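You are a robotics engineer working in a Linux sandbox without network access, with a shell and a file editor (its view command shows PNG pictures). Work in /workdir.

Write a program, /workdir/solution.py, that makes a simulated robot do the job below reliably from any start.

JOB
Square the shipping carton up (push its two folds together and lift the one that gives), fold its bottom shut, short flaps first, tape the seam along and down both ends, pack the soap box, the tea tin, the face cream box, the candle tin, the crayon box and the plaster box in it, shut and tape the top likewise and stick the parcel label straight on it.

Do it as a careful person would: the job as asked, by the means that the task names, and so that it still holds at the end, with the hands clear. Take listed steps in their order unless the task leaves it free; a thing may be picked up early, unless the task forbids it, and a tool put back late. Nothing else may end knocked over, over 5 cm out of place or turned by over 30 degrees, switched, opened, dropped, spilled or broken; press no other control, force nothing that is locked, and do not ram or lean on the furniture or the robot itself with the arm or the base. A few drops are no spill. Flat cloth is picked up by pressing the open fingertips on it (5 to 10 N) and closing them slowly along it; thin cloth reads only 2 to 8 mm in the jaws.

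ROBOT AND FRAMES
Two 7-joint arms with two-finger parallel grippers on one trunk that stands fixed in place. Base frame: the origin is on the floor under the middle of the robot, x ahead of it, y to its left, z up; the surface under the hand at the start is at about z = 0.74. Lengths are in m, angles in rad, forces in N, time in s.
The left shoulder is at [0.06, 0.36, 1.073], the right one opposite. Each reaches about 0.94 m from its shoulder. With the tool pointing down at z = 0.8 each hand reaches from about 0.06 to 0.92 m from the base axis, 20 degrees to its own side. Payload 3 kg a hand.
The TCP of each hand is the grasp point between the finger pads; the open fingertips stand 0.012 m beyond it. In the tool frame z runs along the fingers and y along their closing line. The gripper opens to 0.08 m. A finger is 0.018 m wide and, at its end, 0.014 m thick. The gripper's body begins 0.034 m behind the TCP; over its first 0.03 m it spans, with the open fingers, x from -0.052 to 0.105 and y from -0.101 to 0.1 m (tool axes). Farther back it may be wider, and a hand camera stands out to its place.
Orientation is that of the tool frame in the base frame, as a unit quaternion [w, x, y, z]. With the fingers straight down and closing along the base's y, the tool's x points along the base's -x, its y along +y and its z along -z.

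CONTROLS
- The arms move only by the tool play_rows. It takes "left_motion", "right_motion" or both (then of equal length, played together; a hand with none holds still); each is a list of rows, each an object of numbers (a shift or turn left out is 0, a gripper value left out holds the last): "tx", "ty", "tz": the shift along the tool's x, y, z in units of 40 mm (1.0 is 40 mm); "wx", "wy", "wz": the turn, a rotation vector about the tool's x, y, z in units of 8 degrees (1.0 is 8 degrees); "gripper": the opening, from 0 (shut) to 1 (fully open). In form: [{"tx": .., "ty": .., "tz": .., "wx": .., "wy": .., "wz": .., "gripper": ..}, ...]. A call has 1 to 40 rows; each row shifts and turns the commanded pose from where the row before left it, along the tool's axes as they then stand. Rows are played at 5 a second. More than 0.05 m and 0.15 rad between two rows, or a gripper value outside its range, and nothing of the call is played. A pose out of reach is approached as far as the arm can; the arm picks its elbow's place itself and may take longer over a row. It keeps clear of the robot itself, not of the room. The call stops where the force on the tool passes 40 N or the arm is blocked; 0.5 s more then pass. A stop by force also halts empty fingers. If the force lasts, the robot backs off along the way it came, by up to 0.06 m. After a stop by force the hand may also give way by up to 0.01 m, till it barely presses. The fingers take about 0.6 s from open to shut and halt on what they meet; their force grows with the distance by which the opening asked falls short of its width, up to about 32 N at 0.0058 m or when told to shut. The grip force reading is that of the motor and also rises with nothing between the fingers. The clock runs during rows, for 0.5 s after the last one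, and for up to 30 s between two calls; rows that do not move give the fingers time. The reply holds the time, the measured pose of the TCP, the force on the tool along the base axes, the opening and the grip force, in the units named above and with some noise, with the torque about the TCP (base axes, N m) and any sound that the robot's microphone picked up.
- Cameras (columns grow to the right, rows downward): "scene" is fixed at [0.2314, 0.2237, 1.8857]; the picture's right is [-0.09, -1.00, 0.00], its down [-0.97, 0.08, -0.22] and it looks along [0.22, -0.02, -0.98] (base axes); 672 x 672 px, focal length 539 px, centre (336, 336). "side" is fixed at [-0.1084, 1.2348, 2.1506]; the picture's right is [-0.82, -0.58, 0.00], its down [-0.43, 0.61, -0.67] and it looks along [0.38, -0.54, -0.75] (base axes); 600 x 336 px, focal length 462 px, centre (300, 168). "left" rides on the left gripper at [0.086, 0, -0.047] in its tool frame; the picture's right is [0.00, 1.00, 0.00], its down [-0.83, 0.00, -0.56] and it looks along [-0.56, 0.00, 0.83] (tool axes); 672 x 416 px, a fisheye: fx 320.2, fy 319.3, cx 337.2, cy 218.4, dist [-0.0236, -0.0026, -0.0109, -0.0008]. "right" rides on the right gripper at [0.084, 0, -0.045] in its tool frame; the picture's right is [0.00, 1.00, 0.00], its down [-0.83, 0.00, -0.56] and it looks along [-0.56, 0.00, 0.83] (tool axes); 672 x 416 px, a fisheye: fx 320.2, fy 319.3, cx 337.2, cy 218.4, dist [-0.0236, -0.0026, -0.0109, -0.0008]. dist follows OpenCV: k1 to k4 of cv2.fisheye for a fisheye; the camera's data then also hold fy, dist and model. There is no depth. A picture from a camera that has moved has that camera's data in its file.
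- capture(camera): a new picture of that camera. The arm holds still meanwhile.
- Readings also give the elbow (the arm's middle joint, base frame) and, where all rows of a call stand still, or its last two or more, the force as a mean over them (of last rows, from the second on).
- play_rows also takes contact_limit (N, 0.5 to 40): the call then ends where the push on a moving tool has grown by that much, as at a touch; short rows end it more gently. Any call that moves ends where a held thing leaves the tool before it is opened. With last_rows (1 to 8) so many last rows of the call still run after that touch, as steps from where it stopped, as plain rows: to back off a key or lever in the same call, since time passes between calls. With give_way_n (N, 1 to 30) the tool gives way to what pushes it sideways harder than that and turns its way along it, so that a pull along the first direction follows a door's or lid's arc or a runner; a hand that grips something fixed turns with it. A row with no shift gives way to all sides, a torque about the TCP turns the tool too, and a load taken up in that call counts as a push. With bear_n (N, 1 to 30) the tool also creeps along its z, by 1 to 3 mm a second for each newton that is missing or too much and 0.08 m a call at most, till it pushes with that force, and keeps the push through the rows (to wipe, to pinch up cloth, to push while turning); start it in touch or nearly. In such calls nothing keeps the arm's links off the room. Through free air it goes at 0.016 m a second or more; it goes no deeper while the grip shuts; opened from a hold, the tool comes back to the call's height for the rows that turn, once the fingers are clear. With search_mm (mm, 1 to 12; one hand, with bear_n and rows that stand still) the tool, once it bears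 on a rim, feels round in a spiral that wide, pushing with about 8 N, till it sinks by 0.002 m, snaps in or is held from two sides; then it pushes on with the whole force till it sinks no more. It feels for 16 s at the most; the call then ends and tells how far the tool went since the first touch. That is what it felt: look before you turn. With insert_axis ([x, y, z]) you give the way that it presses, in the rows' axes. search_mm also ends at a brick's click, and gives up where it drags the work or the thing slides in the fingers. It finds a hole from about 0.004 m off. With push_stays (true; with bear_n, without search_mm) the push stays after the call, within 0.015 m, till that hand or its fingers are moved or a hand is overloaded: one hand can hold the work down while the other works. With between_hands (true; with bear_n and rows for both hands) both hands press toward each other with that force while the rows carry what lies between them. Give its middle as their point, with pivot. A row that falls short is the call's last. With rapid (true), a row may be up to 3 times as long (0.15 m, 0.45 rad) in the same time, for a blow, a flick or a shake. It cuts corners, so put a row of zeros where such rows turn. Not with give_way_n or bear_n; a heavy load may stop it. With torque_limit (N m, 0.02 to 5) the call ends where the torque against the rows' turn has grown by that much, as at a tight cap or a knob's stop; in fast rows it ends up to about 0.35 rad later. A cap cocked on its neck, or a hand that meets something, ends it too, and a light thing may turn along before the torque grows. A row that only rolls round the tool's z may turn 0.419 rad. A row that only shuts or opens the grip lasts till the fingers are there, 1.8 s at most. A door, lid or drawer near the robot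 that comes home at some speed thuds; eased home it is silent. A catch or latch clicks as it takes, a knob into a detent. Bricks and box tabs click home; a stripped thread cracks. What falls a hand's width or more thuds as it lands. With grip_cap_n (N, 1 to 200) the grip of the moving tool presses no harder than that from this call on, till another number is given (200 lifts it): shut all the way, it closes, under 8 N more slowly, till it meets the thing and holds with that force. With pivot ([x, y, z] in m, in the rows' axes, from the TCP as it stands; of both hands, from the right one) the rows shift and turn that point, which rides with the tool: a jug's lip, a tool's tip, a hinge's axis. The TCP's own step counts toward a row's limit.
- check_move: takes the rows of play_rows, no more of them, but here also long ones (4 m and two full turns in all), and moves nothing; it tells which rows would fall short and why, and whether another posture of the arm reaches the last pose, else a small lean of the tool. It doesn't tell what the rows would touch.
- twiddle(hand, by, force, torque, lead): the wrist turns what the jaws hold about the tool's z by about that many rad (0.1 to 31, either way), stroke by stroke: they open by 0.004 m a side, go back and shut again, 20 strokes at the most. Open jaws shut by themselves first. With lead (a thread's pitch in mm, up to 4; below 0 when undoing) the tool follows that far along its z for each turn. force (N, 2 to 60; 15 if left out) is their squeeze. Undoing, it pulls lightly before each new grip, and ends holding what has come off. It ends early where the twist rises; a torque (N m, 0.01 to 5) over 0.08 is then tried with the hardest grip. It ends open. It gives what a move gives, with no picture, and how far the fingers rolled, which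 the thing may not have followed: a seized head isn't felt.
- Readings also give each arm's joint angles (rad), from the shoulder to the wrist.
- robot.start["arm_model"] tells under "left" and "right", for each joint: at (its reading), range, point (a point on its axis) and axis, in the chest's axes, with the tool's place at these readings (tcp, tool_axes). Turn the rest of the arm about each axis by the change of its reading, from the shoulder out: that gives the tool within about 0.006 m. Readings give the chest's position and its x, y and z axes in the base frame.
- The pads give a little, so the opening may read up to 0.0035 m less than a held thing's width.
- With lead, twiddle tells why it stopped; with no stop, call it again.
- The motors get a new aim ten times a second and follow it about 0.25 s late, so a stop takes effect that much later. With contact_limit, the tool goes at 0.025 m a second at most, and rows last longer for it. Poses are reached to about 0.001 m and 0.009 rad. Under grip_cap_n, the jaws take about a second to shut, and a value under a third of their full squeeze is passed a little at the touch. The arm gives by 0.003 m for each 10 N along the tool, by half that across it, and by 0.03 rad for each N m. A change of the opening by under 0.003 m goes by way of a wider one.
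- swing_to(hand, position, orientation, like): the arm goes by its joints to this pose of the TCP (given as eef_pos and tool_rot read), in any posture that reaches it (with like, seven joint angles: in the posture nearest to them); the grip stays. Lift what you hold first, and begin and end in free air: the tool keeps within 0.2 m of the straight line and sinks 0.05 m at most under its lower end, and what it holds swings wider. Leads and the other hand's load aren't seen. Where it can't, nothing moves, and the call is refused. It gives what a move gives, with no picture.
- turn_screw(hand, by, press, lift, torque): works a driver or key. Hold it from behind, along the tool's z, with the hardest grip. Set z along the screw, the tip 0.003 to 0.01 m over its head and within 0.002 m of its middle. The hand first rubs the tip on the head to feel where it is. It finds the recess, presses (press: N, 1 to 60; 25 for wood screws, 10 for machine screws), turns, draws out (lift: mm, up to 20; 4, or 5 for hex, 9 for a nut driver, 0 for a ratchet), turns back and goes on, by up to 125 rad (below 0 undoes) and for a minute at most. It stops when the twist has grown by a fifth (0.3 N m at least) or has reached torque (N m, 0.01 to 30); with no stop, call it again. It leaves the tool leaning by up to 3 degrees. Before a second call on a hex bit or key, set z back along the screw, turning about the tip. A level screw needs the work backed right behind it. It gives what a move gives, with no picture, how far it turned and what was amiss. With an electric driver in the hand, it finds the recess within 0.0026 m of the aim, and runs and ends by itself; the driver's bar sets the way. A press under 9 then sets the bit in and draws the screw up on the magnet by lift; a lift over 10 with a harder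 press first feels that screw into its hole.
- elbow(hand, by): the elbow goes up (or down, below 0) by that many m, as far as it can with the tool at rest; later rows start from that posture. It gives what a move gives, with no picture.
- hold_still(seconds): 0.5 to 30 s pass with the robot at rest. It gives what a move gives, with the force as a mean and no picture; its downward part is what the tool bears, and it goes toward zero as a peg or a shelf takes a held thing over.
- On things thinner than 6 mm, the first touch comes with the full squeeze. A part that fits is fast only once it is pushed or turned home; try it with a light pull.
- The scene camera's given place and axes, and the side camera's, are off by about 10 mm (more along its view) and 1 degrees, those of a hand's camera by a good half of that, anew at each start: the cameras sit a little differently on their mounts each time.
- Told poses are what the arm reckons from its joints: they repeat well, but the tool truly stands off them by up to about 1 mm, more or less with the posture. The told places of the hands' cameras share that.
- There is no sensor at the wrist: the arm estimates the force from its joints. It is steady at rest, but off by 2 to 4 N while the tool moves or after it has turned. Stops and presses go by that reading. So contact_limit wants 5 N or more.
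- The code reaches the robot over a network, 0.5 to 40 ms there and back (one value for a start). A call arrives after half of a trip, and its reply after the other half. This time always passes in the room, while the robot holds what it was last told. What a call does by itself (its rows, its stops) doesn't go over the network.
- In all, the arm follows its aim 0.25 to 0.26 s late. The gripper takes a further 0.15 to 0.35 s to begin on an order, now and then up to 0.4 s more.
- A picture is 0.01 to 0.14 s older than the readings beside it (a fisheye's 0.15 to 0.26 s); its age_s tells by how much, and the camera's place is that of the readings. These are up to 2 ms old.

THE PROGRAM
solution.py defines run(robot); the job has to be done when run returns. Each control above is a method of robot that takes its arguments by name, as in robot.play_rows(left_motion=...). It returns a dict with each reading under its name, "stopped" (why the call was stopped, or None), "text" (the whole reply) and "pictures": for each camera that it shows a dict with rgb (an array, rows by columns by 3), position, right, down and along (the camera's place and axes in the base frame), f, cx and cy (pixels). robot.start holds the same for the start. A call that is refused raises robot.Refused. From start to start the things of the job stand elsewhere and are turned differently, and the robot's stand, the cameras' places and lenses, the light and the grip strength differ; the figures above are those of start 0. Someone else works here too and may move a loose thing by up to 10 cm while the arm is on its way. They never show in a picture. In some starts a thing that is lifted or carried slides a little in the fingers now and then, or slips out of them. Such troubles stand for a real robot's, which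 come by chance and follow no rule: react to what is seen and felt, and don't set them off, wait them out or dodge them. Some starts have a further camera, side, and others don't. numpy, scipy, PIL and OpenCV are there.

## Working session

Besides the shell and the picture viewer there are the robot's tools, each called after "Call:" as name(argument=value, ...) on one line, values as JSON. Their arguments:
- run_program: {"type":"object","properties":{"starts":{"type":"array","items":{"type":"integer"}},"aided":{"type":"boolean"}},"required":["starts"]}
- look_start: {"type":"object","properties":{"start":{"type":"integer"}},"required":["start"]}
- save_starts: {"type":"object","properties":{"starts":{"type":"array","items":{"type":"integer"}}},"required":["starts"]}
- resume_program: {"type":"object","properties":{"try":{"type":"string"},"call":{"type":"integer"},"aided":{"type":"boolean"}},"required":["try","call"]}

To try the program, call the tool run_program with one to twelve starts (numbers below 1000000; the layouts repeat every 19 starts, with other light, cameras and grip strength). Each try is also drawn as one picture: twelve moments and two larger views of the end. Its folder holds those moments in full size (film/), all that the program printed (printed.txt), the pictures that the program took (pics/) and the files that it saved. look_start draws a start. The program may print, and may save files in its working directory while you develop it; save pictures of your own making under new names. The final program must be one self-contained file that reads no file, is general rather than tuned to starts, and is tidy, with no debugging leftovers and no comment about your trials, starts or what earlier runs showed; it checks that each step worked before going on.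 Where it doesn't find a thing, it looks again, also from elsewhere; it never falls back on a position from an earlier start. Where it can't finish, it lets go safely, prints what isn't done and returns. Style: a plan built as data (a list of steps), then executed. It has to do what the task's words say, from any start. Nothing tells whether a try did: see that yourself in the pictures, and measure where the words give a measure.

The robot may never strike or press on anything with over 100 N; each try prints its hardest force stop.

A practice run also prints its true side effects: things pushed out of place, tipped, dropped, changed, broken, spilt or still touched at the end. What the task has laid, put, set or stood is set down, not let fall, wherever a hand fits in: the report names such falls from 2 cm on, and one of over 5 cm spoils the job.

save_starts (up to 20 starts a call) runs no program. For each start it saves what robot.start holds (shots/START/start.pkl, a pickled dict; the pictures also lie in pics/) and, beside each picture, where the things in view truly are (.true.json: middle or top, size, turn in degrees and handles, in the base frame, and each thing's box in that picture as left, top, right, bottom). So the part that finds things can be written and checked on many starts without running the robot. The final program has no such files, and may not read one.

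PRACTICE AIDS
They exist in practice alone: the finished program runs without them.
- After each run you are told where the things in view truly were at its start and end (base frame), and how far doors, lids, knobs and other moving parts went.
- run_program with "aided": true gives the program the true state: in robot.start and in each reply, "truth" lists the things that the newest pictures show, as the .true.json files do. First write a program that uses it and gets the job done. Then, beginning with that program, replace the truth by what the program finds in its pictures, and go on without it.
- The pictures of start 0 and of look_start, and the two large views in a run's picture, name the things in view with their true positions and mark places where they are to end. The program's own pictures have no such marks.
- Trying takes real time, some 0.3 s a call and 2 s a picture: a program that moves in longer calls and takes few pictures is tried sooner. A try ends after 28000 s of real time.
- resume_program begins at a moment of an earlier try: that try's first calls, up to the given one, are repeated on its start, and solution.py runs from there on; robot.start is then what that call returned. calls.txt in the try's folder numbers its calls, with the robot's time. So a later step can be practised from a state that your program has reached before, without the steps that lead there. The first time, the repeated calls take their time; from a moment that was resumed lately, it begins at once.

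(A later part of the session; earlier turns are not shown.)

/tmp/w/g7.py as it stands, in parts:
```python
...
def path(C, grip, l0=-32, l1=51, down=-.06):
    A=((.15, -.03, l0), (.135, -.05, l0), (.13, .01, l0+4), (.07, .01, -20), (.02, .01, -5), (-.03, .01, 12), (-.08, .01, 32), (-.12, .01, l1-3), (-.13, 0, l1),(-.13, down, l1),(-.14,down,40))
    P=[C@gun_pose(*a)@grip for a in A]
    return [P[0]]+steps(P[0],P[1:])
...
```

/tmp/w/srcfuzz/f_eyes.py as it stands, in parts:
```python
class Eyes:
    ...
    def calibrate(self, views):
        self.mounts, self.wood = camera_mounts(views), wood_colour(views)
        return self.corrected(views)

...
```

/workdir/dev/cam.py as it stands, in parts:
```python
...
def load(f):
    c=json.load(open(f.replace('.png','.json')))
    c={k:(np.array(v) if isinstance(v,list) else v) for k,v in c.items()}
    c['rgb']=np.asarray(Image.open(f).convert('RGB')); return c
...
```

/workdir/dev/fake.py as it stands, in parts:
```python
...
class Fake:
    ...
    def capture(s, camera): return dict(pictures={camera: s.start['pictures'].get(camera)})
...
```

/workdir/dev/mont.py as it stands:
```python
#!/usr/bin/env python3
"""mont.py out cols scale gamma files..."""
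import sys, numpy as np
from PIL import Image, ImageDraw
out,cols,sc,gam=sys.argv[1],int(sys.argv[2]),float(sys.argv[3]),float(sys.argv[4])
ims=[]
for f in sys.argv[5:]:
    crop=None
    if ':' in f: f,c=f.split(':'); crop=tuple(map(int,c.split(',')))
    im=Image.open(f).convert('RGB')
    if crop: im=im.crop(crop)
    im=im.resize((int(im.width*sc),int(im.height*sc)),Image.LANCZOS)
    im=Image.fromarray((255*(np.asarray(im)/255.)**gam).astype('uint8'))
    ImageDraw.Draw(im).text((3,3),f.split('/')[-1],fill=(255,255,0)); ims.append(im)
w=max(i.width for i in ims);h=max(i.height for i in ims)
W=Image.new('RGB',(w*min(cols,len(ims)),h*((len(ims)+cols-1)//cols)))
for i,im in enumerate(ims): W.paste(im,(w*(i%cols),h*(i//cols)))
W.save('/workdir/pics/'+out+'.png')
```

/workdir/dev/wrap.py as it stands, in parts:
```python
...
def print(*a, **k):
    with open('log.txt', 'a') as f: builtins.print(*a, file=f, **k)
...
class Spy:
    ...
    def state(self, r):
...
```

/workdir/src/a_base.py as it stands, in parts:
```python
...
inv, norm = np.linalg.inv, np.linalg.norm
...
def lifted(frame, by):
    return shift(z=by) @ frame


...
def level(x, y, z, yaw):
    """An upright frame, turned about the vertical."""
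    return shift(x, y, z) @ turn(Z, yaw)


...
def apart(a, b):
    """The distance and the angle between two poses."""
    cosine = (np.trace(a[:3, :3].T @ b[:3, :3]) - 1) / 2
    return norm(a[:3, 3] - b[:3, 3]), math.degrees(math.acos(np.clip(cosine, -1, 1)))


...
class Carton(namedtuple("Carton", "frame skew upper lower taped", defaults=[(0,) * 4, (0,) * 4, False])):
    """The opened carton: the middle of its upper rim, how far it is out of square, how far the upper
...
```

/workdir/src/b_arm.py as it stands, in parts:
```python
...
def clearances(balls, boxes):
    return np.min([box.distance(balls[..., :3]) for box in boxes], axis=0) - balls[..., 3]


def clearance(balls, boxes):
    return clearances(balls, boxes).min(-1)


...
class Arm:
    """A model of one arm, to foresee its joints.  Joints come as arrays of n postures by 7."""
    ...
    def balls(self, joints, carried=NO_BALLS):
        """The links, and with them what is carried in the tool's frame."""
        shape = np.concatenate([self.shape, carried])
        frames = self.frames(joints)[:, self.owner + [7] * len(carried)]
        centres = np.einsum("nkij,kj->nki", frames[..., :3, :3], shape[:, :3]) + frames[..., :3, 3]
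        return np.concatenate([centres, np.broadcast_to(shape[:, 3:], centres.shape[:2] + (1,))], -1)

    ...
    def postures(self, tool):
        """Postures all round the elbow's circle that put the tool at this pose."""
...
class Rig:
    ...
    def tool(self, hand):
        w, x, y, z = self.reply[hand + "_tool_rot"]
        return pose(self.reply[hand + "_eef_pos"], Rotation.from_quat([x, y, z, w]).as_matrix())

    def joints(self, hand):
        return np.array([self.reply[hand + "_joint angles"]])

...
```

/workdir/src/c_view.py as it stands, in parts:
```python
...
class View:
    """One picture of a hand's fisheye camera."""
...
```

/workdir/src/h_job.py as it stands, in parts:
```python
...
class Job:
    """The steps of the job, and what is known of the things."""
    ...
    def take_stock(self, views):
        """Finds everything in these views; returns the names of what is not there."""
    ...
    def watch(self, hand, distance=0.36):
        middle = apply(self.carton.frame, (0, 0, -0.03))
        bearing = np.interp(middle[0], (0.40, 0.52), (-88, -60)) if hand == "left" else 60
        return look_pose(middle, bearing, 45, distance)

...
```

```bash
cd /workdir; cat > solution.py <<'E'
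import pickle
def run(robot):
    s=robot.start
    print(s['text'][:1500])
    pickle.dump({k:v for k,v in s.items() if k!='pictures'},open('state.pkl','wb'))
    for c in ('scene','side','left','right'):
        robot.capture(camera=c)
E
sed -n 486,732p bak/solution_final_091.py; grep -n 'room\[' bak/solution_final_091.py
```

```text
    def rise(self, *hands, by=0.06, **options):
        self.go(**{hand: shift(z=by) @ self.aim[hand] for hand in hands}, **options)

    def retreat(self, **paths):
        """Backs off along a path, as far as the arm can follow it."""
        with suppress(FellShort):
            self.go(**paths)

    def bear(self, hand, onto, force):
        """Lowers the hand onto a level face, till it presses with about this force."""
        self.go(**{hand: lifted(onto, 0.004)}, speed=0.08)
        self.rise(hand, by=0, contact_limit=JOLT)  # a call that watches for a touch clears the reading's drift
        wanted = self.force(hand)[2] + force
        self.go(**{hand: lifted(onto, -0.002)}, speed=0.015, contact_limit=JOLT)
        for _ in range(5):
            missing = wanted - self.force(hand)[2]
            if missing > 2:
                self.rise(hand, by=-min(GIVE * missing, 0.004), speed=0.012, contact_limit=JOLT)

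    def reach(self, left=None, right=None, jaws=None):
        """Brings the hands through free air to where their paths begin, in postures that suit the paths."""
        paths = by_hand(left, right)

        def off(by):
            return [hand for hand, path in paths.items() if apart(self.tool(hand), path[0])[0] > by]

        for slack in (0.0025, 0.006, 0.006):
            with suppress(FellShort):
                self.travel(self.ways(paths), jaws)
            for _ in range(2):
                if off(0.006):
                    self.wait()
            if not off(slack):
                return
            for hand in off(slack):
                self.anchor(hand)
        raise FellShort("an arm does not get to its work")

    def anchor(self, hand):
        """Aims where the hand is.  Rows only shift the robot's own aim; a swing on the spot sets it as well."""
        posture, = self.joints(hand)
        free = apart(self.tool(hand), self.aim[hand])[0] < 0.01 and self.arms[hand].margin(posture) > 0.03
        self.aim[hand] = self.tool(hand)
        if free:
            self.swing_to(hand, self.aim[hand], posture)

    def ways(self, paths):
        """A way for each hand; the first is planned anew if it leaves the second no room."""
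        ways = {}
        for hand in [*paths, *paths][:2 * len(paths) - 1]:
            if hand not in ways or ways[other(hand)].strain > 0.1:
                work = ways[other(hand)].work if ways else None if len(paths) == 2 else self.joints(other(hand))
                ways[hand] = self.way(hand, paths[hand], len(paths) == 1, work)
        for hand, way in ways.items():
            if way.strain > self.most_strain:
                self.most_strain = min(self.most_strain + 0.2, 1)
                raise Trouble(f"the {hand} arm finds no clear way")
        return ways

    def travel(self, ways, jaws):
        """Both hands go together if they keep clear of each other so, else one after the other."""
        groups = [tuple(ways)]
        if len(ways) == 2:
            one, two = (self.body(hand, ways[hand].trail) for hand in HANDS)
            together = spacing(*in_step(one, two))
            if together.min() < min(0.03, *together[[0, -1]]) - 0.005 or any(way.swings for way in ways.values()):
                left_first = min(spacing(one, two[0]).min(), spacing(one[-1], two).min())
                right_first = min(spacing(one[0], two).min(), spacing(one, two[-1]).min())
                groups = [("left",), ("right",)][::1 if left_first > right_first else -1]
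                if max(left_first, right_first) < min(0.005, *together[[0, -1]]) - 0.002:
                    for hand, in groups:
                        self.travel(self.ways({hand: ways[hand].path}), jaws)
                    return
        for group in groups:
            if any(ways[hand].before for hand in group):
                self.play({hand: ways[hand].before for hand in group}, jaws)
            for hand in group:
                for posture in ways[hand].swings:
                    self.swing(hand, posture)
                if ways[hand].after:
                    self.play({hand: ways[hand].after}, jaws)

    def swing_to(self, hand, tool, posture):
        """False if the swing is refused."""
        x, y, z, w = Rotation.from_matrix(tool[:3, :3]).as_quat().tolist()
        try:
            self.note(self.robot.swing_to(hand=hand, position=tool[:3, 3].tolist(), orientation=[w, x, y, z],
                                          like=posture.tolist()))
        except self.robot.Refused:
            return False
        self.aim[hand], stop = tool, self.reply["stopped"]
        if stop:
            self.halt([hand])
            raise Trouble(stop)
        return True

    def swing(self, hand, posture, splits=2):
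        """Goes to a posture by the joints; in parts, and at last by rows, where a swing is refused.

        A swing that bulges far is split as well, since the robot would take another way than the one foreseen.
        """
        tools = self.arms[hand].frames(np.linspace(self.joints(hand)[0], posture, 7))[:, 7]
        track = tools[:, :3, 3]
        chord = np.linspace(track[0], track[-1], len(track))
        slim = norm(track - chord, axis=1).max() < 0.14 and chord[:, 2].min() - track[:, 2].min() < 0.03
        if (slim or not splits) and self.swing_to(hand, tools[-1], posture):
            return
        if splits:
            self.swing(hand, (self.joints(hand)[0] + posture) / 2, splits - 1)
            self.swing(hand, posture, splits - 1)
        else:
            self.go(**{hand: tools[1:]})

    def strain(self, hand, trail, miss):
        """For each of n trails: 0 if it is followed well clear of the joints' ends and of the room."""
        arm = self.arms[hand]
        links = arm.balls(trail.reshape(-1, 7))[:, Arm.AT_SHOULDER:]
        room, carton = (clearance(links, boxes).reshape(trail.shape[:2]).min(0)
                        for boxes in (self.boxes(but=("carton",)), self.room.get("carton") or self.room["table"]))
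        return (50 * np.maximum(miss - 0.002, 0) + np.maximum(0.1 - arm.margin(trail).min(0), 0)
                + 10 * np.maximum(0.02 - room, 0) + 8 * np.clip(0.015 - carton, 0, 0.03))

    def effort(self, hand, path):
        """The least strain with which the arm can follow a path."""
        arm = self.arms[hand]
        ends = arm.postures(path[0])
        if not len(ends):
            return np.inf
        return self.strain(hand, *arm.follow(ends[::len(ends) // 20 + 1], steps(path[0], path))).min()

    def easiest(self, hand, paths, costs=None):
        """Of several paths, which may have costs of their own, the one that suits the arm best."""
        costs = np.add(costs or 0, [apart(self.aim[hand], path[0])[1] / 3000 for path in paths])
        least, best = np.inf, 0
        for k in np.argsort(costs):
            if costs[k] < least:
                least, best = min((least, best), (costs[k] + self.effort(hand, paths[k]), k))
        if least == np.inf:
            raise Trouble(f"the {hand} arm does not reach")
        return paths[best]

    def crowding(self, hand, trail, alone, every=1, room=0.025):
        """0 for each trail that keeps as clear of the room, and of an arm that stays, as its ends allow."""
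        balls = self.body(hand, trail.reshape(-1, 7)).reshape(*trail.shape[:-1], -1, 4)
        links = len(self.arms[hand].shape)
        parts = [clearances(balls[..., part, :][..., ::every, :], self.boxes())
                 for part in (slice(Arm.AT_SHOULDER, links), slice(links, None))]
        if alone:
            parts.append(spacing(balls[..., ::2 * every - 1, :], self.body(other(hand))[0, ::2 * every - 1])[..., None])

        def shortfall(gaps):
            ends = gaps[[0, -1]].min(0)
            wanted = np.minimum(ends, np.clip(ends.min(-1, keepdims=True), 0.003, room))
            return np.maximum(wanted - 0.003 - gaps.min(0), 0).max(-1)

        return 10 * sum(map(shortfall, parts))

    def jostling(self, hand, work, other_work):
        """0 if, at work, each arm's links keep clear of the other arm and its hand."""
        if other_work is None:
            return 0
        one, two = in_step(self.body(hand, work), self.body(other(hand), other_work))
        links = len(self.arms[hand].shape)
        gap = spacing(one[:, :links], two).min()
        if len(other_work) > 1:
            gap = min(gap, spacing(one, two[:, :links]).min())
        return min(10 * max(0.02 - gap, 0), 0.4)

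    def way(self, hand, path, alone, other_work):
        """The plainest way to the path's beginning that leaves the arm fit for the path."""
        marks = np.cumsum([len(steps(a, [b])) for a, b in zip([path[0], *path], path)])
        best, rows = Way(np.inf), steps(path[0], path)
        for enough, ways in ((0.03, self.ways_by_rows), (0.08, self.ways_by_swings)):
            for batch in ways(hand, rows, alone):
                for way in batch:
                    if way.strain < best.strain - 0.01:
                        work = way.work[marks - 1]
                        strain = (way.strain + self.crowding(hand, way.trail, alone)
                                  + self.jostling(hand, work, other_work))
                        if strain < best.strain - 0.01:
                            best = way._replace(strain=strain, work=work, path=path)
                if best.strain < enough:
                    return best
            if best.strain < 0.08:
                return best
        if best.work is None:
            raise Trouble(f"the {hand} arm does not reach")
        return best

    def ways_by_rows(self, hand, work, alone):
        start = self.aim[hand]
        for route in self.routes(start, work[0]):
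            rows = steps(start, route)
            gaps = clearance(np.array([placed(row, self.carried(hand)) for row in [start, *rows]]), self.boxes())
            if gaps.min() > min(0.025, *gaps[[0, -1]]) - 0.03:
                trail, miss = self.arms[hand].follow(self.joints(hand), [start] + rows + work)
                there = trail[:len(rows) + 1, 0]
                strain = self.strain(hand, trail[len(rows) // 3:], miss)[0] + max(abs(there[-1, 2]) - 1.2, 0)
                yield [Way(strain, rows, [], [], there, trail[len(there):, 0])]

    def ways_by_swings(self, hand, work, alone):
        """Straight swings first, then those by way of an easy posture, then by way of scattered ones."""
        arm, start, now = self.arms[hand], self.aim[hand], self.joints(hand)
        scatter = np.random.default_rng(0)
        for lift, tidy, spread in (*itertools.product((0.04, 0.1, 0.17), (0, 0.6), [0]), (0, 0.3, 0),
                                   (0.06, 0.4, 0.5), (0.14, 0.4, 0.6)):
            up, down = steps(start, [lifted(start, lift)]), steps(lifted(work[0], lift), work[:1])
            ends = arm.postures(lifted(work[0], lift))
            rising, miss = arm.follow(now, up)
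            if not len(ends) or lift and miss[0] > 0.004:
                continue
            ends = ends[::len(ends) // 50 + 1]
            trail, miss = arm.follow(ends, down + work)
            strains = (self.strain(hand, trail, miss) + 0.02 + (tidy + spread) / 40
                       + 0.02 * np.abs(trail[..., 2]).max(0) + 0.004 * norm(ends - now, axis=1))
            chosen = np.repeat(np.argsort(strains)[:24], 8 if spread else 1)
            middles = (rising[-1] + ends[chosen]) / 2 + scatter.normal(0, spread, (len(chosen), 7))
            middles[:, 1:6] += tidy * (Arm.EASY - middles[:, 1:6])
            middles = np.clip(middles, arm.low + 0.03, arm.high - 0.03)
            swings = np.concatenate([np.linspace(rising[-1], middles, 9), np.linspace(middles, ends[chosen], 9)[1:]])
            strains = np.maximum(strains[chosen], self.strain(hand, swings[3:], 0) + 0.03)
            wide = self.crowding(hand, swings, alone, every=2, room=0.06)
            yield [Way(strains[k] + wide[k] / 10, up, [middles[k], ends[chosen[k]]][not tidy:], down,
                       np.concatenate([now, rising[:, 0], swings[:, k], trail[:len(down), chosen[k]]]),
                       trail[len(down):, chosen[k]]) for k in np.argsort(strains + wide)[:24]]

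    @staticmethod
    def routes(start, goal):
        """Straight, then ever higher, then drawn in toward the robot; turning either way round."""
        spin = Rotation.from_matrix(goal[:3, :3] @ start[:3, :3].T).as_rotvec(True)[2]
        rounds = [0, -math.copysign(360, spin)][:1 + (abs(spin) > 50)]
        top = max(start[2, 3], goal[2, 3])
        for rise, draw in ((None, 0), (0, 0), (0.07, 0), (0.14, 0), (0.04, 0.12), (0.22, 0)):
            a, b = (end if rise is None else shift(z=top + rise - end[2, 3]) @ end for end in (start, goal))
            for extra in rounds:
                middle = [between(a, b, share) for share in (1 / 3, 2 / 3)]
                middle = [pose(m[:3, 3] - draw * X, turn(Z, extra * (k + 1) / 3)[:3, :3] @ m[:3, :3])
                          for k, m in enumerate(middle) if extra or draw]
                route = [start, a, *middle, b, goal]
                yield [to for at, to in zip(route, route[1:]) if not np.allclose(at, to)] or [goal]


# ---------------------------------------------------------------------------- sight

# Colours as log(red / green) and log(blue / green), less the same for the table's wood.
COLOURS = {"wood": (0, 0), "grey": (-0.23, 0.37), "yellow": (-0.05, -0.62), "green": (-0.9, -0.03),
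           "pink": (0.15, 0.48), "purple": (0.1, 0.95), "orange": (0.3, -0.5), "blue": (-0.7, 0.75)}
604:                        for boxes in (self.boxes(but=("carton",)), self.room.get("carton") or self.room["table"]))
1679:        self.carton, self.otherwise, self.rig.room["carton"] = carton, otherwise, carton.boxes()
1777:                    + 10 * max(0.01 - clearance(placed(spot, TAPING_HAND), self.rig.room["leaflet"]), 0)
1789:            lack, spare = -clearance(hand, rig.room["leaflet"]), 0.041 - apart(self.leaflet @ middle, home)[0]
1822:        self.carton, rig.room["carton"] = None, []
1871:        rig.room["carton"], left = [], stop_pose(-0.01)
2099:        self.gun, rig.room["gun"] = goal, gun_boxes(goal)
2110:        self.gun, self.rig.room["gun"], self.rescues = gun, gun_boxes(gun), 0
2129:        rig.room["gun"] = gun_boxes(gun)
2221:            rig.room["gun"] = gun_boxes(self.gun)
2228:        rig.room["gun"], rig.load["right"], self.put_down["right"] = [], load, lay_over
2255:        rig.room["gun"], rig.load["right"] = [], GUN_SAGGING
2266:        rig.room["gun"] = gun_boxes(self.gun)
2382:        self.rig.room["items"] = [each.box() for each in self.items.values() if each is not item]
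2443:        there = unmoved(item, self.eyes.snap("left"), rig.room["items"])
2526:        rig.room["feeder"], self.pinch = feeder_boxes(self.label), LABEL_PINCH
```

Call:
resume_program(try="091_start1043", call=472)

```text
start 1043: the program ran to its end; ended at 780 s after 4 calls; force stops 0; side effects: parcel label is still touched; picture: runs/092_start1043/film.png
truly, at the start (base frame, m): shipping carton middle [0.579, 0.1, 0.742], turned -69.0 degrees; soap box middle [0.603, 0.444, 0.758], turned 36.0 degrees; shipping carton inside top [0.537, 0.084, 0.828], turned -69.0 degrees; tea tin middle [0.687, 0.498, 0.765], turned 53.0 degrees; face cream box middle [0.771, 0.552, 0.765], turned 29.0 degrees; candle tin middle [0.649, 0.372, 0.761], turned -2.0 degrees; crayon box middle [0.734, 0.426, 0.754], turned 31.0 degrees; plaster box middle [0.818, 0.48, 0.757], turned 37.0 degrees; parcel label middle [0.675, -0.432, 0.815], turned -85.0 degrees; shipping carton back bottom flap middle [0.552, -0.093, 0.752], turned to 0.0 degrees (shut 90.0, open 0.0); shipping carton back wall middle [0.64, -0.059, 0.752], turned to 178.0 degrees (shut 90.0, open 0.0); shipping carton front bottom flap middle [0.491, 0.066, 0.742], turned to 0.0 degrees (shut 90.0, open 0.0); shipping carton back top flap middle [0.727, -0.025, 0.752], turned to 0.0 degrees (shut 90.0, open 0.0); shipping carton left bottom flap middle [0.482, 0.1, 0.749], turned to 0.0 degrees (shut 90.0, open 0.0); shipping carton left wall middle [0.566, 0.132, 0.749], turned to 2.0 degrees (shut 90.0, open 0.0); shipping carton front top flap middle [0.666, 0.133, 0.742], turned to 0.0 degrees (shut 90.0, open 0.0)
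truly, at the end (base frame, m): shipping carton middle [0.577, 0.118, 0.792], turned -8.0 degrees; parcel label middle [0.55, -0.011, 0.845], turned -96.0 degrees; shipping carton back top flap middle [0.561, -0.011, 0.843], turned to 90.2 degrees (shut 90.0, open 0.0); shipping carton right top flap middle [0.644, 0.02, 0.839], turned to 89.9 degrees (shut 90.0, open 0.0); shipping carton back wall middle [0.555, -0.054, 0.792], turned to 91.0 degrees (shut 90.0, open 0.0); shipping carton front top flap middle [0.571, 0.075, 0.843], turned to 90.1 degrees (shut 90.0, open 0.0); shipping carton right wall middle [0.686, 0.014, 0.792], turned to 89.0 degrees (shut 90.0, open 0.0); shipping carton left top flap middle [0.488, 0.044, 0.839], turned to 89.9 degrees (shut 90.0, open 0.0); shipping carton left wall middle [0.445, 0.049, 0.792], turned to 89.0 degrees (shut 90.0, open 0.0); blue tape gun middle [0.681, -0.239, 0.769], turned -2.0 degrees; carton leaflet middle [0.974, 0.028, 0.873], turned -79.0 degrees; label feeder middle [0.701, -0.43, 0.777], turned -85.0 degrees
truly, parts that move: shipping carton back bottom flap turns from 90 (shut) to 0 (open) degrees: 0 at the start, -1.5 to 90.3 on the way, 90 at the end; shipping carton back wall turns from 90 (shut) to 0 (open) degrees: 178 at the start, 45 to 178 on the way, 91 at the end; shipping carton front bottom flap turns from 90 (shut) to 0 (open) degrees: 0 at the start, -1.5 to 90.3 on the way, 90 at the end; shipping carton back top flap turns from 90 (shut) to 0 (open) degrees: 0 at the start, -84.8 to 90.3 on the way, 90.2 at the end; shipping carton left bottom flap turns from 90 (shut) to 0 (open) degrees: 0 at the start, 0 to 128.6 on the way, 89.7 at the end; shipping carton left wall turns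 from 90 (shut) to 0 (open) degrees: 2 at the start, 2 to 135 on the way, 89 at the end; shipping carton front top flap turns from 90 (shut) to 0 (open) degrees: 0 at the start, -86.6 to 90.3 on the way, 90.1 at the end; shipping carton left top flap turns from 90 (shut) to 0 (open) degrees: 0 at the start, -90.4 to 115.2 on the way, 89.9 at the end
t: 779.8
left_eef_pos: [0.5986, -0.018, 0.8601]
left_tool_rot: [-0.011, 0.975, -0.059, -0.214]
left_force: [-2.8, 1.0, 5.8]
left_torque: [0.15, -0.2, -0.1]
left_opening: 0.0196
left_gripper_force: 0.2
left_joint angles: [0.394, 0.845, 0.232, 1.326, 0.019, 1.374, -2.684]
left_elbow: [0.3201, 0.2308, 1.2229]
right_eef_pos: [0.3045, -0.14, 1.2572]
right_tool_rot: [-0.183, 0.878, -0.123, 0.425]
right_force: [-1.2, -3.4, -0.7]
right_torque: [0.07, -0.05, -0.16]
right_opening: 0.0164
right_gripper_force: 0.0
right_joint angles: [0.737, -1.222, 0.122, 2.829, -0.517, 0.742, -1.792]
right_elbow: [-0.146, -0.5329, 1.2579]
the right forearm leant on something, up to 42 N
chest position: [-0.0003, 0.0009, 1.0729]
chest axes: [[1.0, 0.0, 0.0003], [0.0, 1.0, -0.0011], [-0.0003, 0.0011, 1.0]]
hardest press of base, trunk or arm so far: 40 N
stops so far: 1
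stopped (right hand): the arm was blocked (forearm on something outside); the commanded pose is now the measured one
```

```bash
cd /workdir; cp bak/solution_final_091.py solution.py; md5sum solution.py; ls runs | tail -2; ls runs/092*/ runs/092*/pics
```

```text
7ff97684ccf0030ba4e4dfb087d297cd  solution.py
091_start1052
092_start1043
runs/092_start1043/:
calls.txt
film
film.png
pics
printed.txt
solution.py
state.pkl

runs/092_start1043/pics:
521_scene.json
521_scene.png
522_side.json
522_side.png
523_left.json
523_left.png
524_right.json
524_right.png
```

```bash
cd /workdir; python3 dev/mont.py m92 2 1.2 0.6 runs/092_start1043/pics/521_scene.png runs/092_start1043/pics/522_side.png runs/092_start1043/pics/524_right.png runs/091_start1043/pics/558_left.png; sed -n 291,408p solution.py; grep -n '"table"\|rack\b\|shelf\|SHELF\|RACK' solution.py
```

```text
class Arm:
    """A model of one arm, to foresee its joints.  Joints come as arrays of n postures by 7."""

    JOINTS = ((0, 0, 0), (0, 0, -90), (0, 0.316, 90), (0.0825, 0, 90),
              (-0.0825, 0.384, -90), (0, 0, 90), (0.088, 0, 90), (0, 0.207, 0))
    EASY = vec(-0.5, 0, 2.2, 0, 1.2)
    LINKS = (beads((0, 0, -0.3), (0, 0, -0.05), 0.07),
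             beads((0, 0, -0.07), (0, 0, 0.07), 0.06) + beads((0, -0.07, 0.03), (0, -0.16, 0), 0.06),
             beads((0, 0, -0.14), (0, 0, -0.07), 0.06) + beads((0.03, 0.03, -0.04), (0.08, 0.05, 0), 0.056),
             beads((0, 0, -0.06), (0, 0, 0.06), 0.056) + beads((-0.04, 0.04, 0.03), (-0.0825, 0.1, 0), 0.056),
             beads((0, 0, -0.28), (0, 0, -0.21), 0.056) + beads((0, 0.06, -0.17), (0, 0.085, -0.05), 0.032)
             + beads((0, 0.04, 0), (0, 0.075, 0), 0.058),
             beads((0, 0, -0.01), (0, 0, 0.015), 0.048) + beads((0.088, 0.04, 0), (0.088, -0.015, 0), 0.045),
             beads((0, 0, 0.03), (0, 0, 0.075), 0.043) + beads((0.03, 0.03, 0.082), (0.05, 0.05, 0.082), 0.024))
    AT_SHOULDER = len(LINKS[0]) + 4

    def __init__(self, hand, model, chest):
        self.mirror = m = 1 if hand == "right" else -1
        self.signs = vec(m, 1, m, -1, m, -1, m)
        self.zeros = vec(0, 0, 0, 0, 0, 4, m, 4 - m) * math.pi / 4
        self.low, self.high = np.transpose(model["range"])
        self.shoulder = vec(*chest) + model["point"][0]
        self.offsets = [turn(X, twist) @ shift(a, 0, d) for a, d, twist in self.JOINTS]
        self.shape = np.concatenate([link * (vec(1, 1, m, 1) if k % 2 else vec(1, m, 1, 1))
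                                     for k, link in enumerate(self.LINKS)])
        self.owner = [k for k, link in enumerate(self.LINKS) for _ in link]

    def frames(self, joints):
        angles = np.pad(joints * self.signs, ((0, 0), (0, 1))) + self.zeros
        spins = np.tile(np.eye(4), angles.shape + (1, 1))
        spins[..., 0, 0] = spins[..., 1, 1] = np.cos(angles)
        spins[..., 1, 0], spins[..., 0, 1] = np.sin(angles), -np.sin(angles)
        frame = pose(self.shoulder)
        for k, offset in enumerate(self.offsets):
            spins[:, k] = frame = frame @ offset @ spins[:, k]
        return spins

    def balls(self, joints, carried=NO_BALLS):
        """The links, and with them what is carried in the tool's frame."""
        shape = np.concatenate([self.shape, carried])
        frames = self.frames(joints)[:, self.owner + [7] * len(carried)]
        centres = np.einsum("nkij,kj->nki", frames[..., :3, :3], shape[:, :3]) + frames[..., :3, 3]
        return np.concatenate([centres, np.broadcast_to(shape[:, 3:], centres.shape[:2] + (1,))], -1)

    def span(self, tool):
        """How far the wrist is from the shoulder."""
        return norm(apply(tool, (0, 0, -0.207)) - self.shoulder)

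    def margin(self, joints):
        return np.minimum(joints - self.low, self.high - joints).min(-1)

    def follow(self, joints, path):
        """The joints along a path, when they move as little as they can, and the worst miss."""
        trail, miss = [], np.zeros(len(joints))
        for goal in path:
            for _ in range(3):
                frames = self.frames(joints)
                tool, spin = frames[:, 7], frames[:, :7, :3, 2] * self.signs[:, None]
                twist = goal[:3, :3] @ tool[:, :3, :3].transpose(0, 2, 1)
                twist = (twist - twist.transpose(0, 2, 1))[:, (2, 0, 1), (1, 2, 0)] / 2
                error = np.concatenate([goal[:3, 3] - tool[:, :3, 3], twist], 1)
                rates = np.concatenate([np.cross(spin, tool[:, None, :3, 3] - frames[:, :7, :3, 3]), spin], 2)
                for _ in range(2):
                    damped = rates.transpose(0, 2, 1) @ rates + 1e-4 * np.eye(6)
                    change = (rates @ np.linalg.solve(damped, error[..., None]))[..., 0]
                    rates[(joints + change < self.low) | (joints + change > self.high)] = 0
                change /= np.maximum(1, np.abs(change).max(1, keepdims=True) / 0.4)
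                joints = np.clip(joints + change, self.low, self.high)
            miss = np.maximum(miss, norm(error, axis=1))
            trail.append(joints)
        return np.array(trail), miss

    def postures(self, tool):
        """Postures all round the elbow's circle that put the tool at this pose."""
        m, z = self.mirror, tool[:3, 2]
        q7 = np.linspace(self.low[6], self.high[6], 400)
        x6 = -np.cos(q7)[:, None] * tool[:3, 0] + np.sin(m * q7)[:, None] * tool[:3, 1]
        wrist = tool[:3, 3] - 0.207 * z - 0.088 * x6 - self.shoulder
        span, way = norm(wrist, axis=1), unit(wrist)
        upper, fore = math.hypot(0.316, 0.0825), math.hypot(0.384, 0.0825)
        found = []
        with np.errstate(invalid="ignore"):
            at_wrist, at_shoulder = (np.arccos((a * a + span ** 2 - b * b) / (2 * a * span)) + math.asin(0.0825 / a)
                                     for a, b in ((fore, upper), (upper, fore)))
            aside, ahead = (way * x6).sum(1), way @ z
            for flip in (1, -1):
                q6 = np.arctan2(aside, ahead) + flip * np.arccos(np.cos(at_wrist) / np.hypot(aside, ahead))
                z5 = np.cos(q6)[:, None] * z + np.sin(q6)[:, None] * x6
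                z4, z6 = unit(np.cross(way, z5)), np.cross(x6, z)
                z3 = np.cos(at_shoulder)[:, None] * way - np.sin(at_shoulder)[:, None] * np.cross(z4, way)
                q5 = np.arctan2((np.cross(z4, z6) * z5).sum(1), (z4 * z6).sum(1))
                for lean in (1, -1):
                    q1 = np.arctan2(lean * z3[:, 1], lean * z3[:, 0])
                    z2 = np.column_stack([-np.sin(q1), np.cos(q1), 0 * q1])
                    q3 = np.arctan2((np.cross(z2, z4) * z3).sum(1), (z2 * z4).sum(1))
                    found.append(np.column_stack([m * q1, lean * np.arccos(z3[:, 2]), m * q3,
                                                  at_wrist + at_shoulder, m * q5, q6, q7]))
            found = np.concatenate(found)
            return found[(self.margin(found) > 0) & (np.abs(found[:, 2]) < 1.6)]


# How a hand gets somewhere: rows, swings to postures, more rows; the joints foreseen on the way
# and at each pose of the path that follows.
Way = namedtuple("Way", "strain before swings after trail work path", defaults=[None] * 6)


class Rig:
    """Moves the hands through poses given in the base frame."""

    def __init__(self, robot):
        self.robot, self.reply = robot, robot.start
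        self.arms = {h: Arm(h, robot.start["arm_model"][h], robot.start["chest position"]) for h in HANDS}
        self.aim = {hand: self.tool(hand) for hand in HANDS}
        self.load = {hand: NO_BALLS for hand in HANDS}
        self.room = furniture(shift(0.2, 0.69, TABLE))  # at its tightest, till it has been seen
        self.heard = []
        self.most_strain = 0.6  # where the room leaves no way so easy, the margins are narrowed

588:        track = tools[:, :3, 3]
589:        chord = np.linspace(track[0], track[-1], len(track))
590:        slim = norm(track - chord, axis=1).max() < 0.14 and chord[:, 2].min() - track[:, 2].min() < 0.03
604:                        for boxes in (self.boxes(but=("carton",)), self.room.get("carton") or self.room["table"]))
1309:    """The table, the robot's stand, the rack at the table's right end and the shelf over its far side."""
1310:    return {"table": [Box(table, (0, 0.6, -0.1), (0.8, -TABLE_WIDTH, 0))],
1313:            "rack": [Box(table, (-1, -TABLE_WIDTH - 0.028, -0.7), (0.155, -2, 1.3))],
1314:            "shelf": [Box(table, (0.58, 1, 0.56), (1, -2, 0.9))]}
1470:    """The left hand, leaning away, on the far flap beside the tape's track."""
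1489:def gun_track(*stations):
1498:TAPE_APPROACH = gun_track((0.155, -0.028, -20), (0.142, -0.053, -34))
1499:TAPE_TOUCH, TAPE_ONSET = gun_track((0.115, 0.0137, 0), (0.097, 0.0105, 0))
1500:TAPE_FAR_HALF = gun_track((0.08, 0.0105, -8), (0.05, 0.0105, -17), (0.02, 0.0105, -25))
1501:TAPE_NEAR_HALF = gun_track(*((0.02 - 0.147 * k, 0.010, 72 * k - 25) for k in sweep(0.08, 1, 0.08)))
1502:TAPE_CUT = gun_track((-0.135, -0.056, 45, 13), (-0.138, -0.053, 37, 13), (-0.140, -0.050, 32, 13))
1503:TAPE_CUT_HARDER = gun_track((-0.137, -0.050, 27, 15), (-0.133, -0.054, 22, 15), (-0.128, -0.060, 22, 15))
1504:TAPE_LEAVE = gun_track((-0.16, -0.05, 32, 9), (-0.165, 0.04, 22, 6))
1510:    return gun_track((0.134, -0.053, -35, -6), (0.134, -0.044, -34, -6 - 0.6 * more),
1517:    return gun_track((-0.139, 0.004, 49), (-0.142, -0.008, 53), (-0.138, -0.016, 55, 1),
1522:def tape_track(more):
1755:        edge, others = self.table[0, 3], self.rig.boxes(but=("table", "carton", "shelf", "stand"))
1770:        others = self.rig.boxes(but=("table", "carton", "stand"))
1829:            gaps = clearance(np.array(way), rig.boxes(but=("table", "carton", "stand")))
1873:                   key=lambda at: min(clearance(hands_at(at @ left, at @ right), rig.boxes(but=("table",))), 0.003))
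2116:        solids = rig.boxes(but=("gun", "items", "rack", "shelf", "stand"))
2140:        flat, others = level(*gun[:2, 3], GUN_HEIGHT, yaw_of(gun)), rig.boxes(but=("gun", "table", "stand"))
2174:            room = clearance(placed(roll, np.array([(0, side * 0.08, 0, 0.06)])), rig.boxes(but=("gun", "table")))
2233:        gap = clearance(placed(gun @ GUN_GRIP, hand_balls(0.045)), self.rig.boxes(but=("table", "gun")))
2283:        rig.reach(right=frame @ tape_track(self.wring))
2304:        def roll(track, **options):
2306:                rig.go(right=frame @ track @ self.gun_slip, **options)
2383:        return self.rig.boxes(but=("tray", "table"))
```

View /workdir/pics/m92.png

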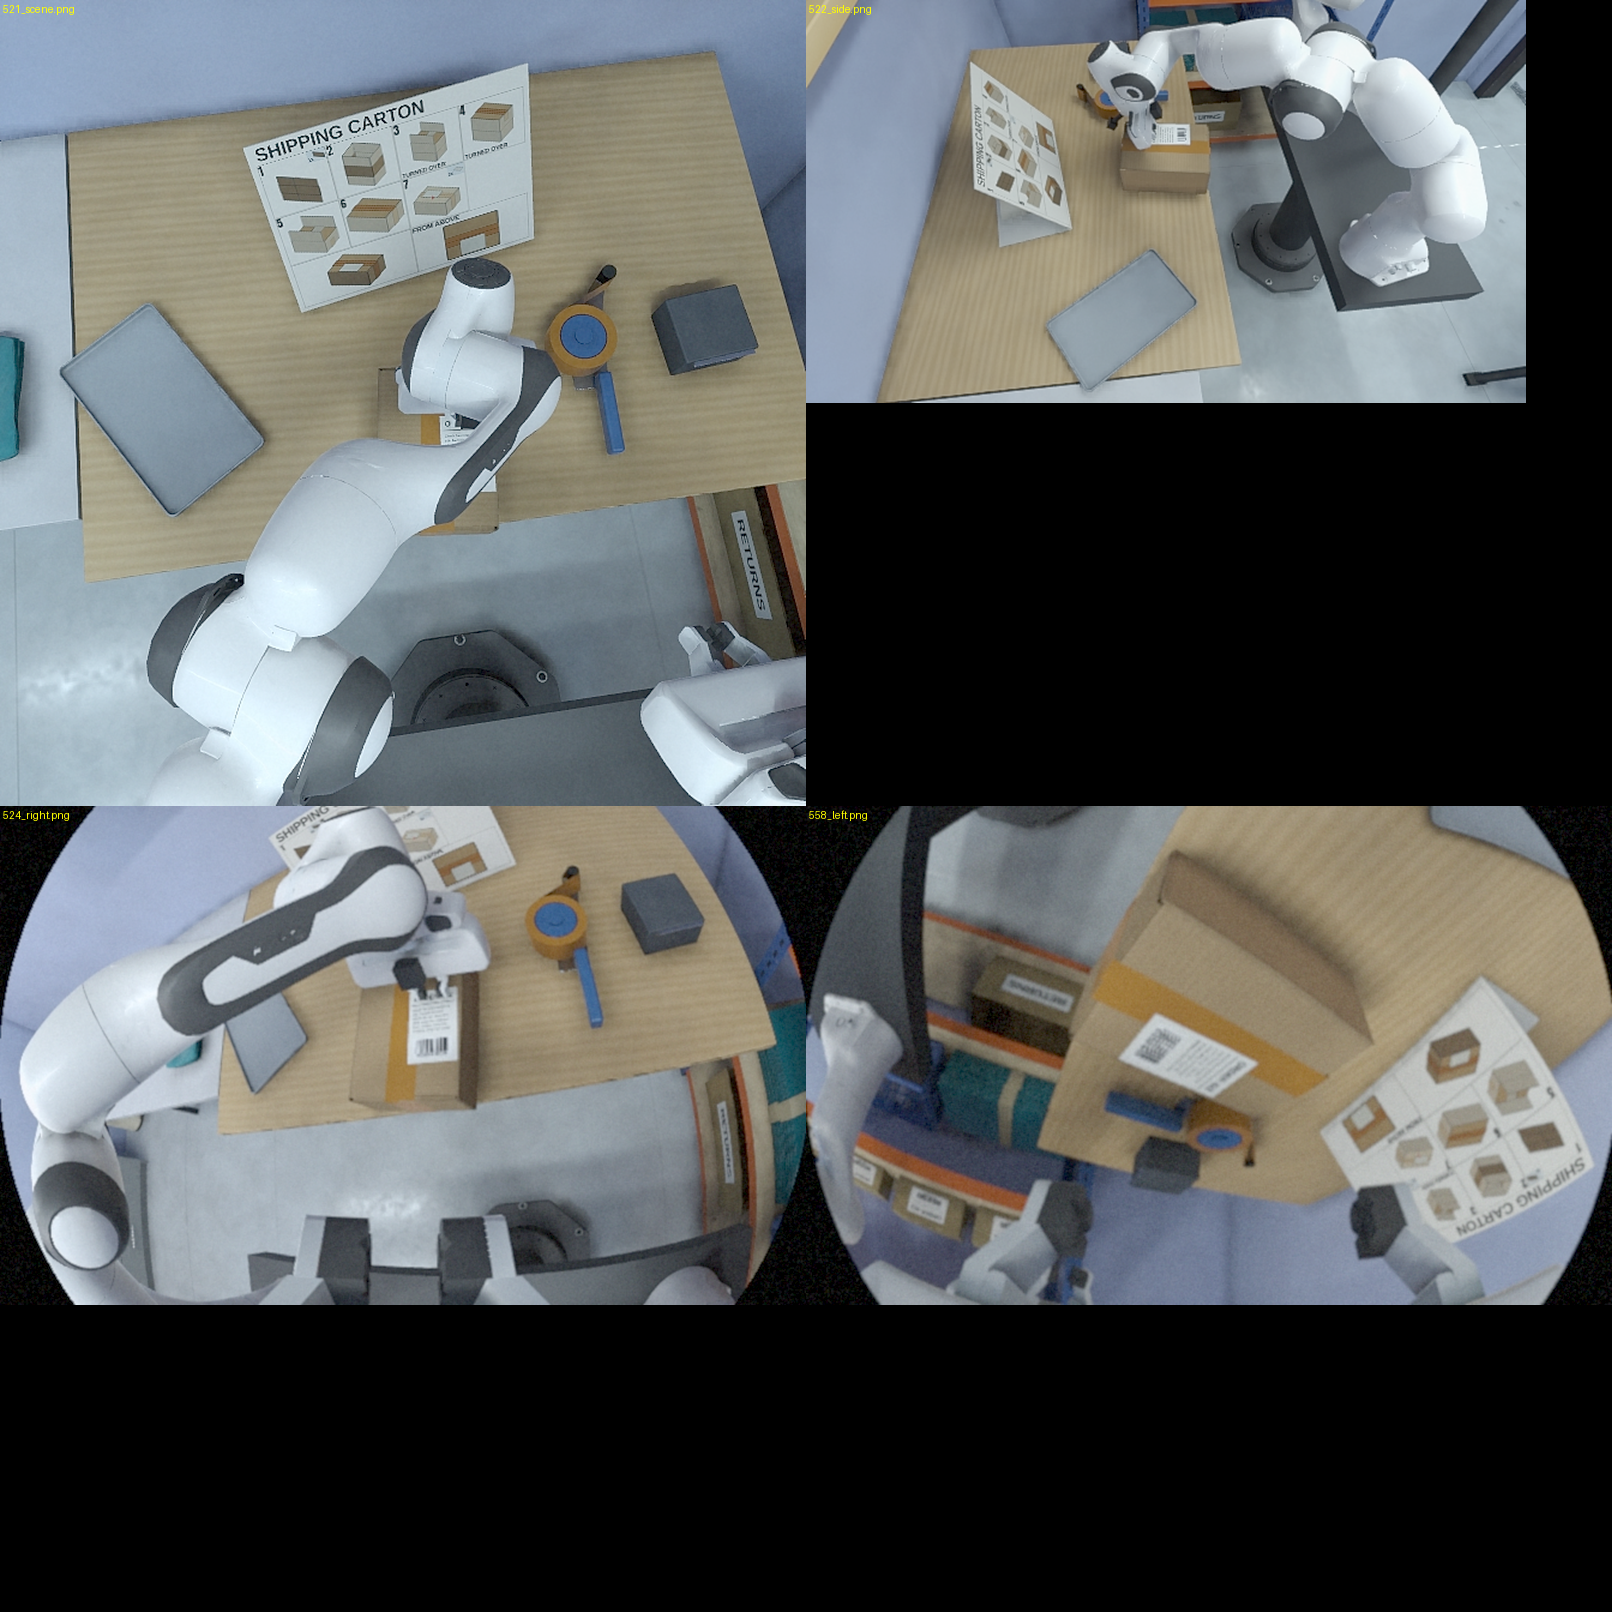

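```bash
cd /workdir; grep -n "def survey" -A32 solution.py; grep -n "def watch" -A10 solution.py; grep -n "def find_table" -A38 solution.py; grep -n "^TABLE_WIDTH\|^LABEL_PINCH\|^LABEL_PLACE\|TABLE_WIDTH =" solution.py; ls dev | tr '\n' ' '; grep -n "class Eyes" -A45 solution.py
```

```text
1630:    def survey(self):
1631-        """Looks over the table, and again from elsewhere while something is missing."""
1632-        views = []
1633-        for aside in ((0, 0, 0), (0.03, 0.07, -0.03), (-0.04, -0.04, 0.05)):
1634-            views += self.look_round(aside)
1635-            missing = self.take_stock(self.eyes.calibrate(views))
1636-            if not missing:
1637-                return
1638-        raise Trouble("not found: " + ", ".join(missing))
1639-
1640-    def take_stock(self, views):
1641-        """Finds everything in these views; returns the names of what is not there."""
1642-        top = TopView(views, TABLE + 0.005)
1643-        self.table, self.leaflet = find_table(top), find_leaflet(top)
1644-        area = table_area(self.table)
1645-        self.flat, self.gun, self.label = (find(views, **area) for find in (find_flat, find_gun, find_label))
1646-        self.items = {item.name: find_item([item], views, **area) for item in ITEMS}
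1647-        things = {"leaflet": self.leaflet, "carton": self.flat, "tape gun": self.gun, "label": self.label, **self.items}
1648-        missing = [name for name, place in things.items() if place is None]
1649-        if not missing:
1650-            self.tray = find_tray(views, [item.place for item in self.items.values()])
1651-            self.rig.room = {**furniture(self.table), "tray": tray_boxes(self.tray), "gun": gun_boxes(self.gun),
1652-                             "leaflet": leaflet_boxes(self.leaflet), "feeder": feeder_boxes(self.label),
1653-                             "items": [item.box() for item in self.items.values()]}
1654-        return missing
1655-
1656-    def locate(self, name, find, near, *hands):
1657-        """Finds a thing from where these hands are or, failing that, from elsewhere."""
1658-        found = find(self.eyes.snap(*hands))
1659-        for bearing, slope in ((45, 60), (75, 50), (30, 40)):
1660-            if found is None:
1661-                for hand in hands:
1662-                    with suppress(Trouble):
1681:    def watch(self, hand, distance=0.36):
1682-        middle = apply(self.carton.frame, (0, 0, -0.03))
1683-        bearing = np.interp(middle[0], (0.40, 0.52), (-88, -60)) if hand == "left" else 60
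1684-        return look_pose(middle, bearing, 45, distance)
1685-
1686-    def locate_carton(self, *hands):
1687-        """Finds the carton; one view alone is not believed if it has the carton far from where it was."""
1688-        seen = []
1689-
1690-        def find(views):
1691-            seen.extend(views)
1032:def find_table(top):
1033-    """The frame at the table's near left corner."""
1034-    wood = top.colour("wood")
1035-
1036-    def rise(profile):
1037-        return np.convolve(profile, [1] * 8 + [-1] * 8, "same")
1038-
1039-    ahead = rise(wood[np.abs(top.ys) < 0.4].mean(0))[top.xs < 0.6]
1040-    aside = rise(wood[:, np.abs(top.xs - 0.6) < 0.15].mean(1))
1041-    sides = np.interp(top.ys - TABLE_WIDTH, top.ys, aside) - aside
1042-    return shift(top.xs[ahead.argmax()], top.ys[np.where(top.ys > 0.35, sides, 0).argmax()], TABLE)
1043-
1044-
1045-def find_tray(views, places):
1046-    middle = pose(np.mean([place[:3, 3] for place in places], axis=0))
1047-    inner, outer = oblong(-0.16, -0.095, 0.16, 0.095), oblong(-0.18, -0.115, 0.18, 0.115)
1048-    frame, _ = TopView(views, TRAY_FLOOR, **around(middle, 0.22)).find_patches(
1049-        [("wood", -3, inner), ("wood", 2, outer), ("grey", 0.5, inner), *((item.colour, 4, inner) for item in ITEMS)],
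1050-        range(0, 180, 4))
1051-    return frame
1052-
1053-
1054-def find_leaflet(top):
1055-    """The middle of the leaflet's foot, with x pointing under it."""
1056-    frame, score = top.find_patches([("grey", 1, oblong(0, -0.21, 0.02, 0.21)),
1057-                                     ("white", 0.5, oblong(0, -0.21, 0.15, 0.21)),
1058-                                     ("wood", 1, oblong(-0.02, -0.21, 0, 0.21))], range(-30, 31, 2))
1059-    return frame if score > 1.5 else None
1060-
1061-
1062-GUN_EDGES = np.concatenate([outline(disc(ROLL, ROLL_RADIUS)), outline(disc(ROLL, CORE_RADIUS)),
1063-                            *(line((-0.06, y, z), (0.055, y, z), 0.003)
1064-                              for y in (-0.011, 0.011) for z in (-0.017, 0.017)),
1065-                            line((-0.06, -0.011, 0.017), (-0.06, 0.011, 0.017), 0.002)])
1066-GUN_SOLIDS = [Box(pose(), (-0.06, -0.011, -0.017), (0.06, 0.011, 0.017)),
1067-              Box(pose(ROLL), (-0.04, -0.04, -0.048), (0.04, 0.04, 0))]
1068-
1069-
1070-def find_gun(views, **area):
143:TABLE_DEPTH, TABLE_WIDTH = 0.76, 1.2
1551:LABEL_PINCH, LABEL_PLACE = scoop_pose(-0.038, 0.003), shift(0, -0.043, CARD / 2)
aid.py cam.py data.py dry.py dryall e1.py e10.py e11.py e12.py e13.py e14.py e15.py e16.py e2.py e3.py e4.py e5.py e6.py e7.py e8.py e9.py exe.py fake.py found.pkl kin.py known.py last lay.py layouts.pkl lg lib0.py load.py mkstate.py mont.py proof.py res sounds.py sub.py sum tapes.py wrap.py x1.py x_drop.py x_free.py x_label.py x_snap.py 1341:class Eyes:
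1342-    """Takes pictures with the hands' cameras."""
1343-
1344-    def __init__(self, rig):
1345-        self.rig, self.mounts, self.wood = rig, None, None
1346-
1347-    def take(self, hands=HANDS):
1348-        rig = self.rig
1349-        rig.wait()
1350-        balls = np.concatenate([rig.arms[h].balls(rig.joints(h), hand_balls(rig.opening(h)))[0] for h in HANDS])
1351-        return [View(rig.robot.capture(camera=hand)["pictures"][hand], hand, balls) for hand in hands]
1352-
1353-    def corrected(self, views):
1354-        return [view.correct(self.mounts[view.hand], self.wood) for view in views]
1355-
1356-    def calibrate(self, views):
1357-        self.mounts, self.wood = camera_mounts(views), wood_colour(views)
1358-        return self.corrected(views)
1359-
1360-    def snap(self, *hands):
1361-        return self.corrected(self.take(hands or HANDS))
1362-
1363-
1364-# ---------------------------------------------------------------------------- the hands' poses
1365-# Each is given in the frame of the thing worked on; side is -1 or 1 along the axis in question.
1366-
1367-
1368-def fingertip(point, facing, x=0.0, y=0.0):
1369-    """The pose that has the spot (x, y) of the plane through the fingertips' ends at point."""
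1370-    return pose(point) @ facing @ shift(-x, -y, -TIP)
1371-
1372-
1373-def drag_pose(hand, flat, slant):
1374-    """In the base frame: a hand with its fingertips on the flat carton, on a line that slants to its length.
1375-
1376-    It leans to its own side, the more so if the other hand is ahead of it or behind it; the left
1377-    one also leans away from a shoulder that is near, and the right one toward one that is far.
1378-    """
1379-    own, row = own_side(hand), flat @ shift(0.07) @ turn(Z, slant)
1380-    point = apply(row, (-0.105, 0, 0.011) if hand == "left" else (0.105, 0, FLAT_TOP))
1381-    outward = np.interp(point[0], (0.40, 0.52, 0.62, 0.74), (20, 0, 0, 0) if hand == "left" else (0, 0, 0, -15))
1382-    facing = turn(Y, outward) @ turn(X, -(15 + 10 * row[0, 0] ** 2) * own) @ axes(-Z, own * Y)
1383-    return fingertip(point, facing, x=FINGER_WIDTH / 2, y=own * FINGER)
1384-
1385-
1386-def stop_pose(press):
```

```bash
cd /workdir; cat > /tmp/d.py <<'E'
import sys,json,pickle,glob,numpy as np
sys.dont_write_bytecode=True
sys.path.insert(0,'.')
from PIL import Image
import solution as S
np.set_printoptions(precision=3,suppress=True)
st=pickle.load(open('runs/092_start1043/state.pkl','rb'))
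s0=pickle.load(open(sorted(glob.glob('shots/*/start.pkl'))[0],'rb'))
def pic(p):
    d=json.load(open(p+'.json')); d['rgb']=np.array(Image.open(p+'.png').convert('RGB')); return d
class R:
    start=dict(s0,**st); Refused=KeyError
job=S.Job(R); rig=job.rig
far=np.array([[0,0,-5,0.01]])
views=[S.View(pic('runs/091_start1043/pics/'+n),n.split('_')[1],far) for n in ('003_left','004_right')]
print(job.take_stock(job.eyes.calibrate(views)), 'table',job.table[:3,3],'rack face y',job.table[1,3]-1.228)
arm=rig.arms['right']; b=arm.balls(rig.joints('right'))[0]
print('joints',rig.joints('right'),'low',arm.low,'high',arm.high)
c=S.clearances(b[None],rig.room['rack']); print('rack clearance',c, 'outermost',b[np.argsort(b[:,1]-b[:,3])[:4]])
job.carton=S.Carton(S.level(0.565,0.031,0.843,-8),0)
goal=job.watch('right',0.42); print('goal',goal[:3,3],S.apart(goal,rig.tool('right')))
for lift in (0,0.04,0.1,0.17):
    e=arm.postures(S.lifted(goal,lift))
    if len(e):
        cl=S.clearance(arm.balls(e)[:,S.Arm.AT_SHOULDER:],rig.room['rack']); k=np.linalg.norm(e-rig.joints('right'),axis=1).argmin()
        print(lift,len(e),'clear range',cl.min().round(3),cl.max().round(3),'nearest',e[k],cl[k].round(3),'best',e[cl.argmax()])
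E
timeout 100 python3 /tmp/d.py
```

```text
Traceback (most recent call last):
  File "/tmp/d.py", line 16, in <module>
    print(job.take_stock(job.eyes.calibrate(views)), 'table',job.table[:3,3],'rack face y',job.table[1,3]-1.228)
                         ~~~~~~~~~~~~~~~~~~^^^^^^^
  File "/workdir/solution.py", line 1357, in calibrate
    self.mounts, self.wood = camera_mounts(views), wood_colour(views)
                             ~~~~~~~~~~~~~^^^^^^^
  File "/workdir/solution.py", line 1017, in camera_mounts
    raise Trouble("the pictures show too little to set the hands' cameras by")
solution.Trouble: the pictures show too little to set the hands' cameras by
```

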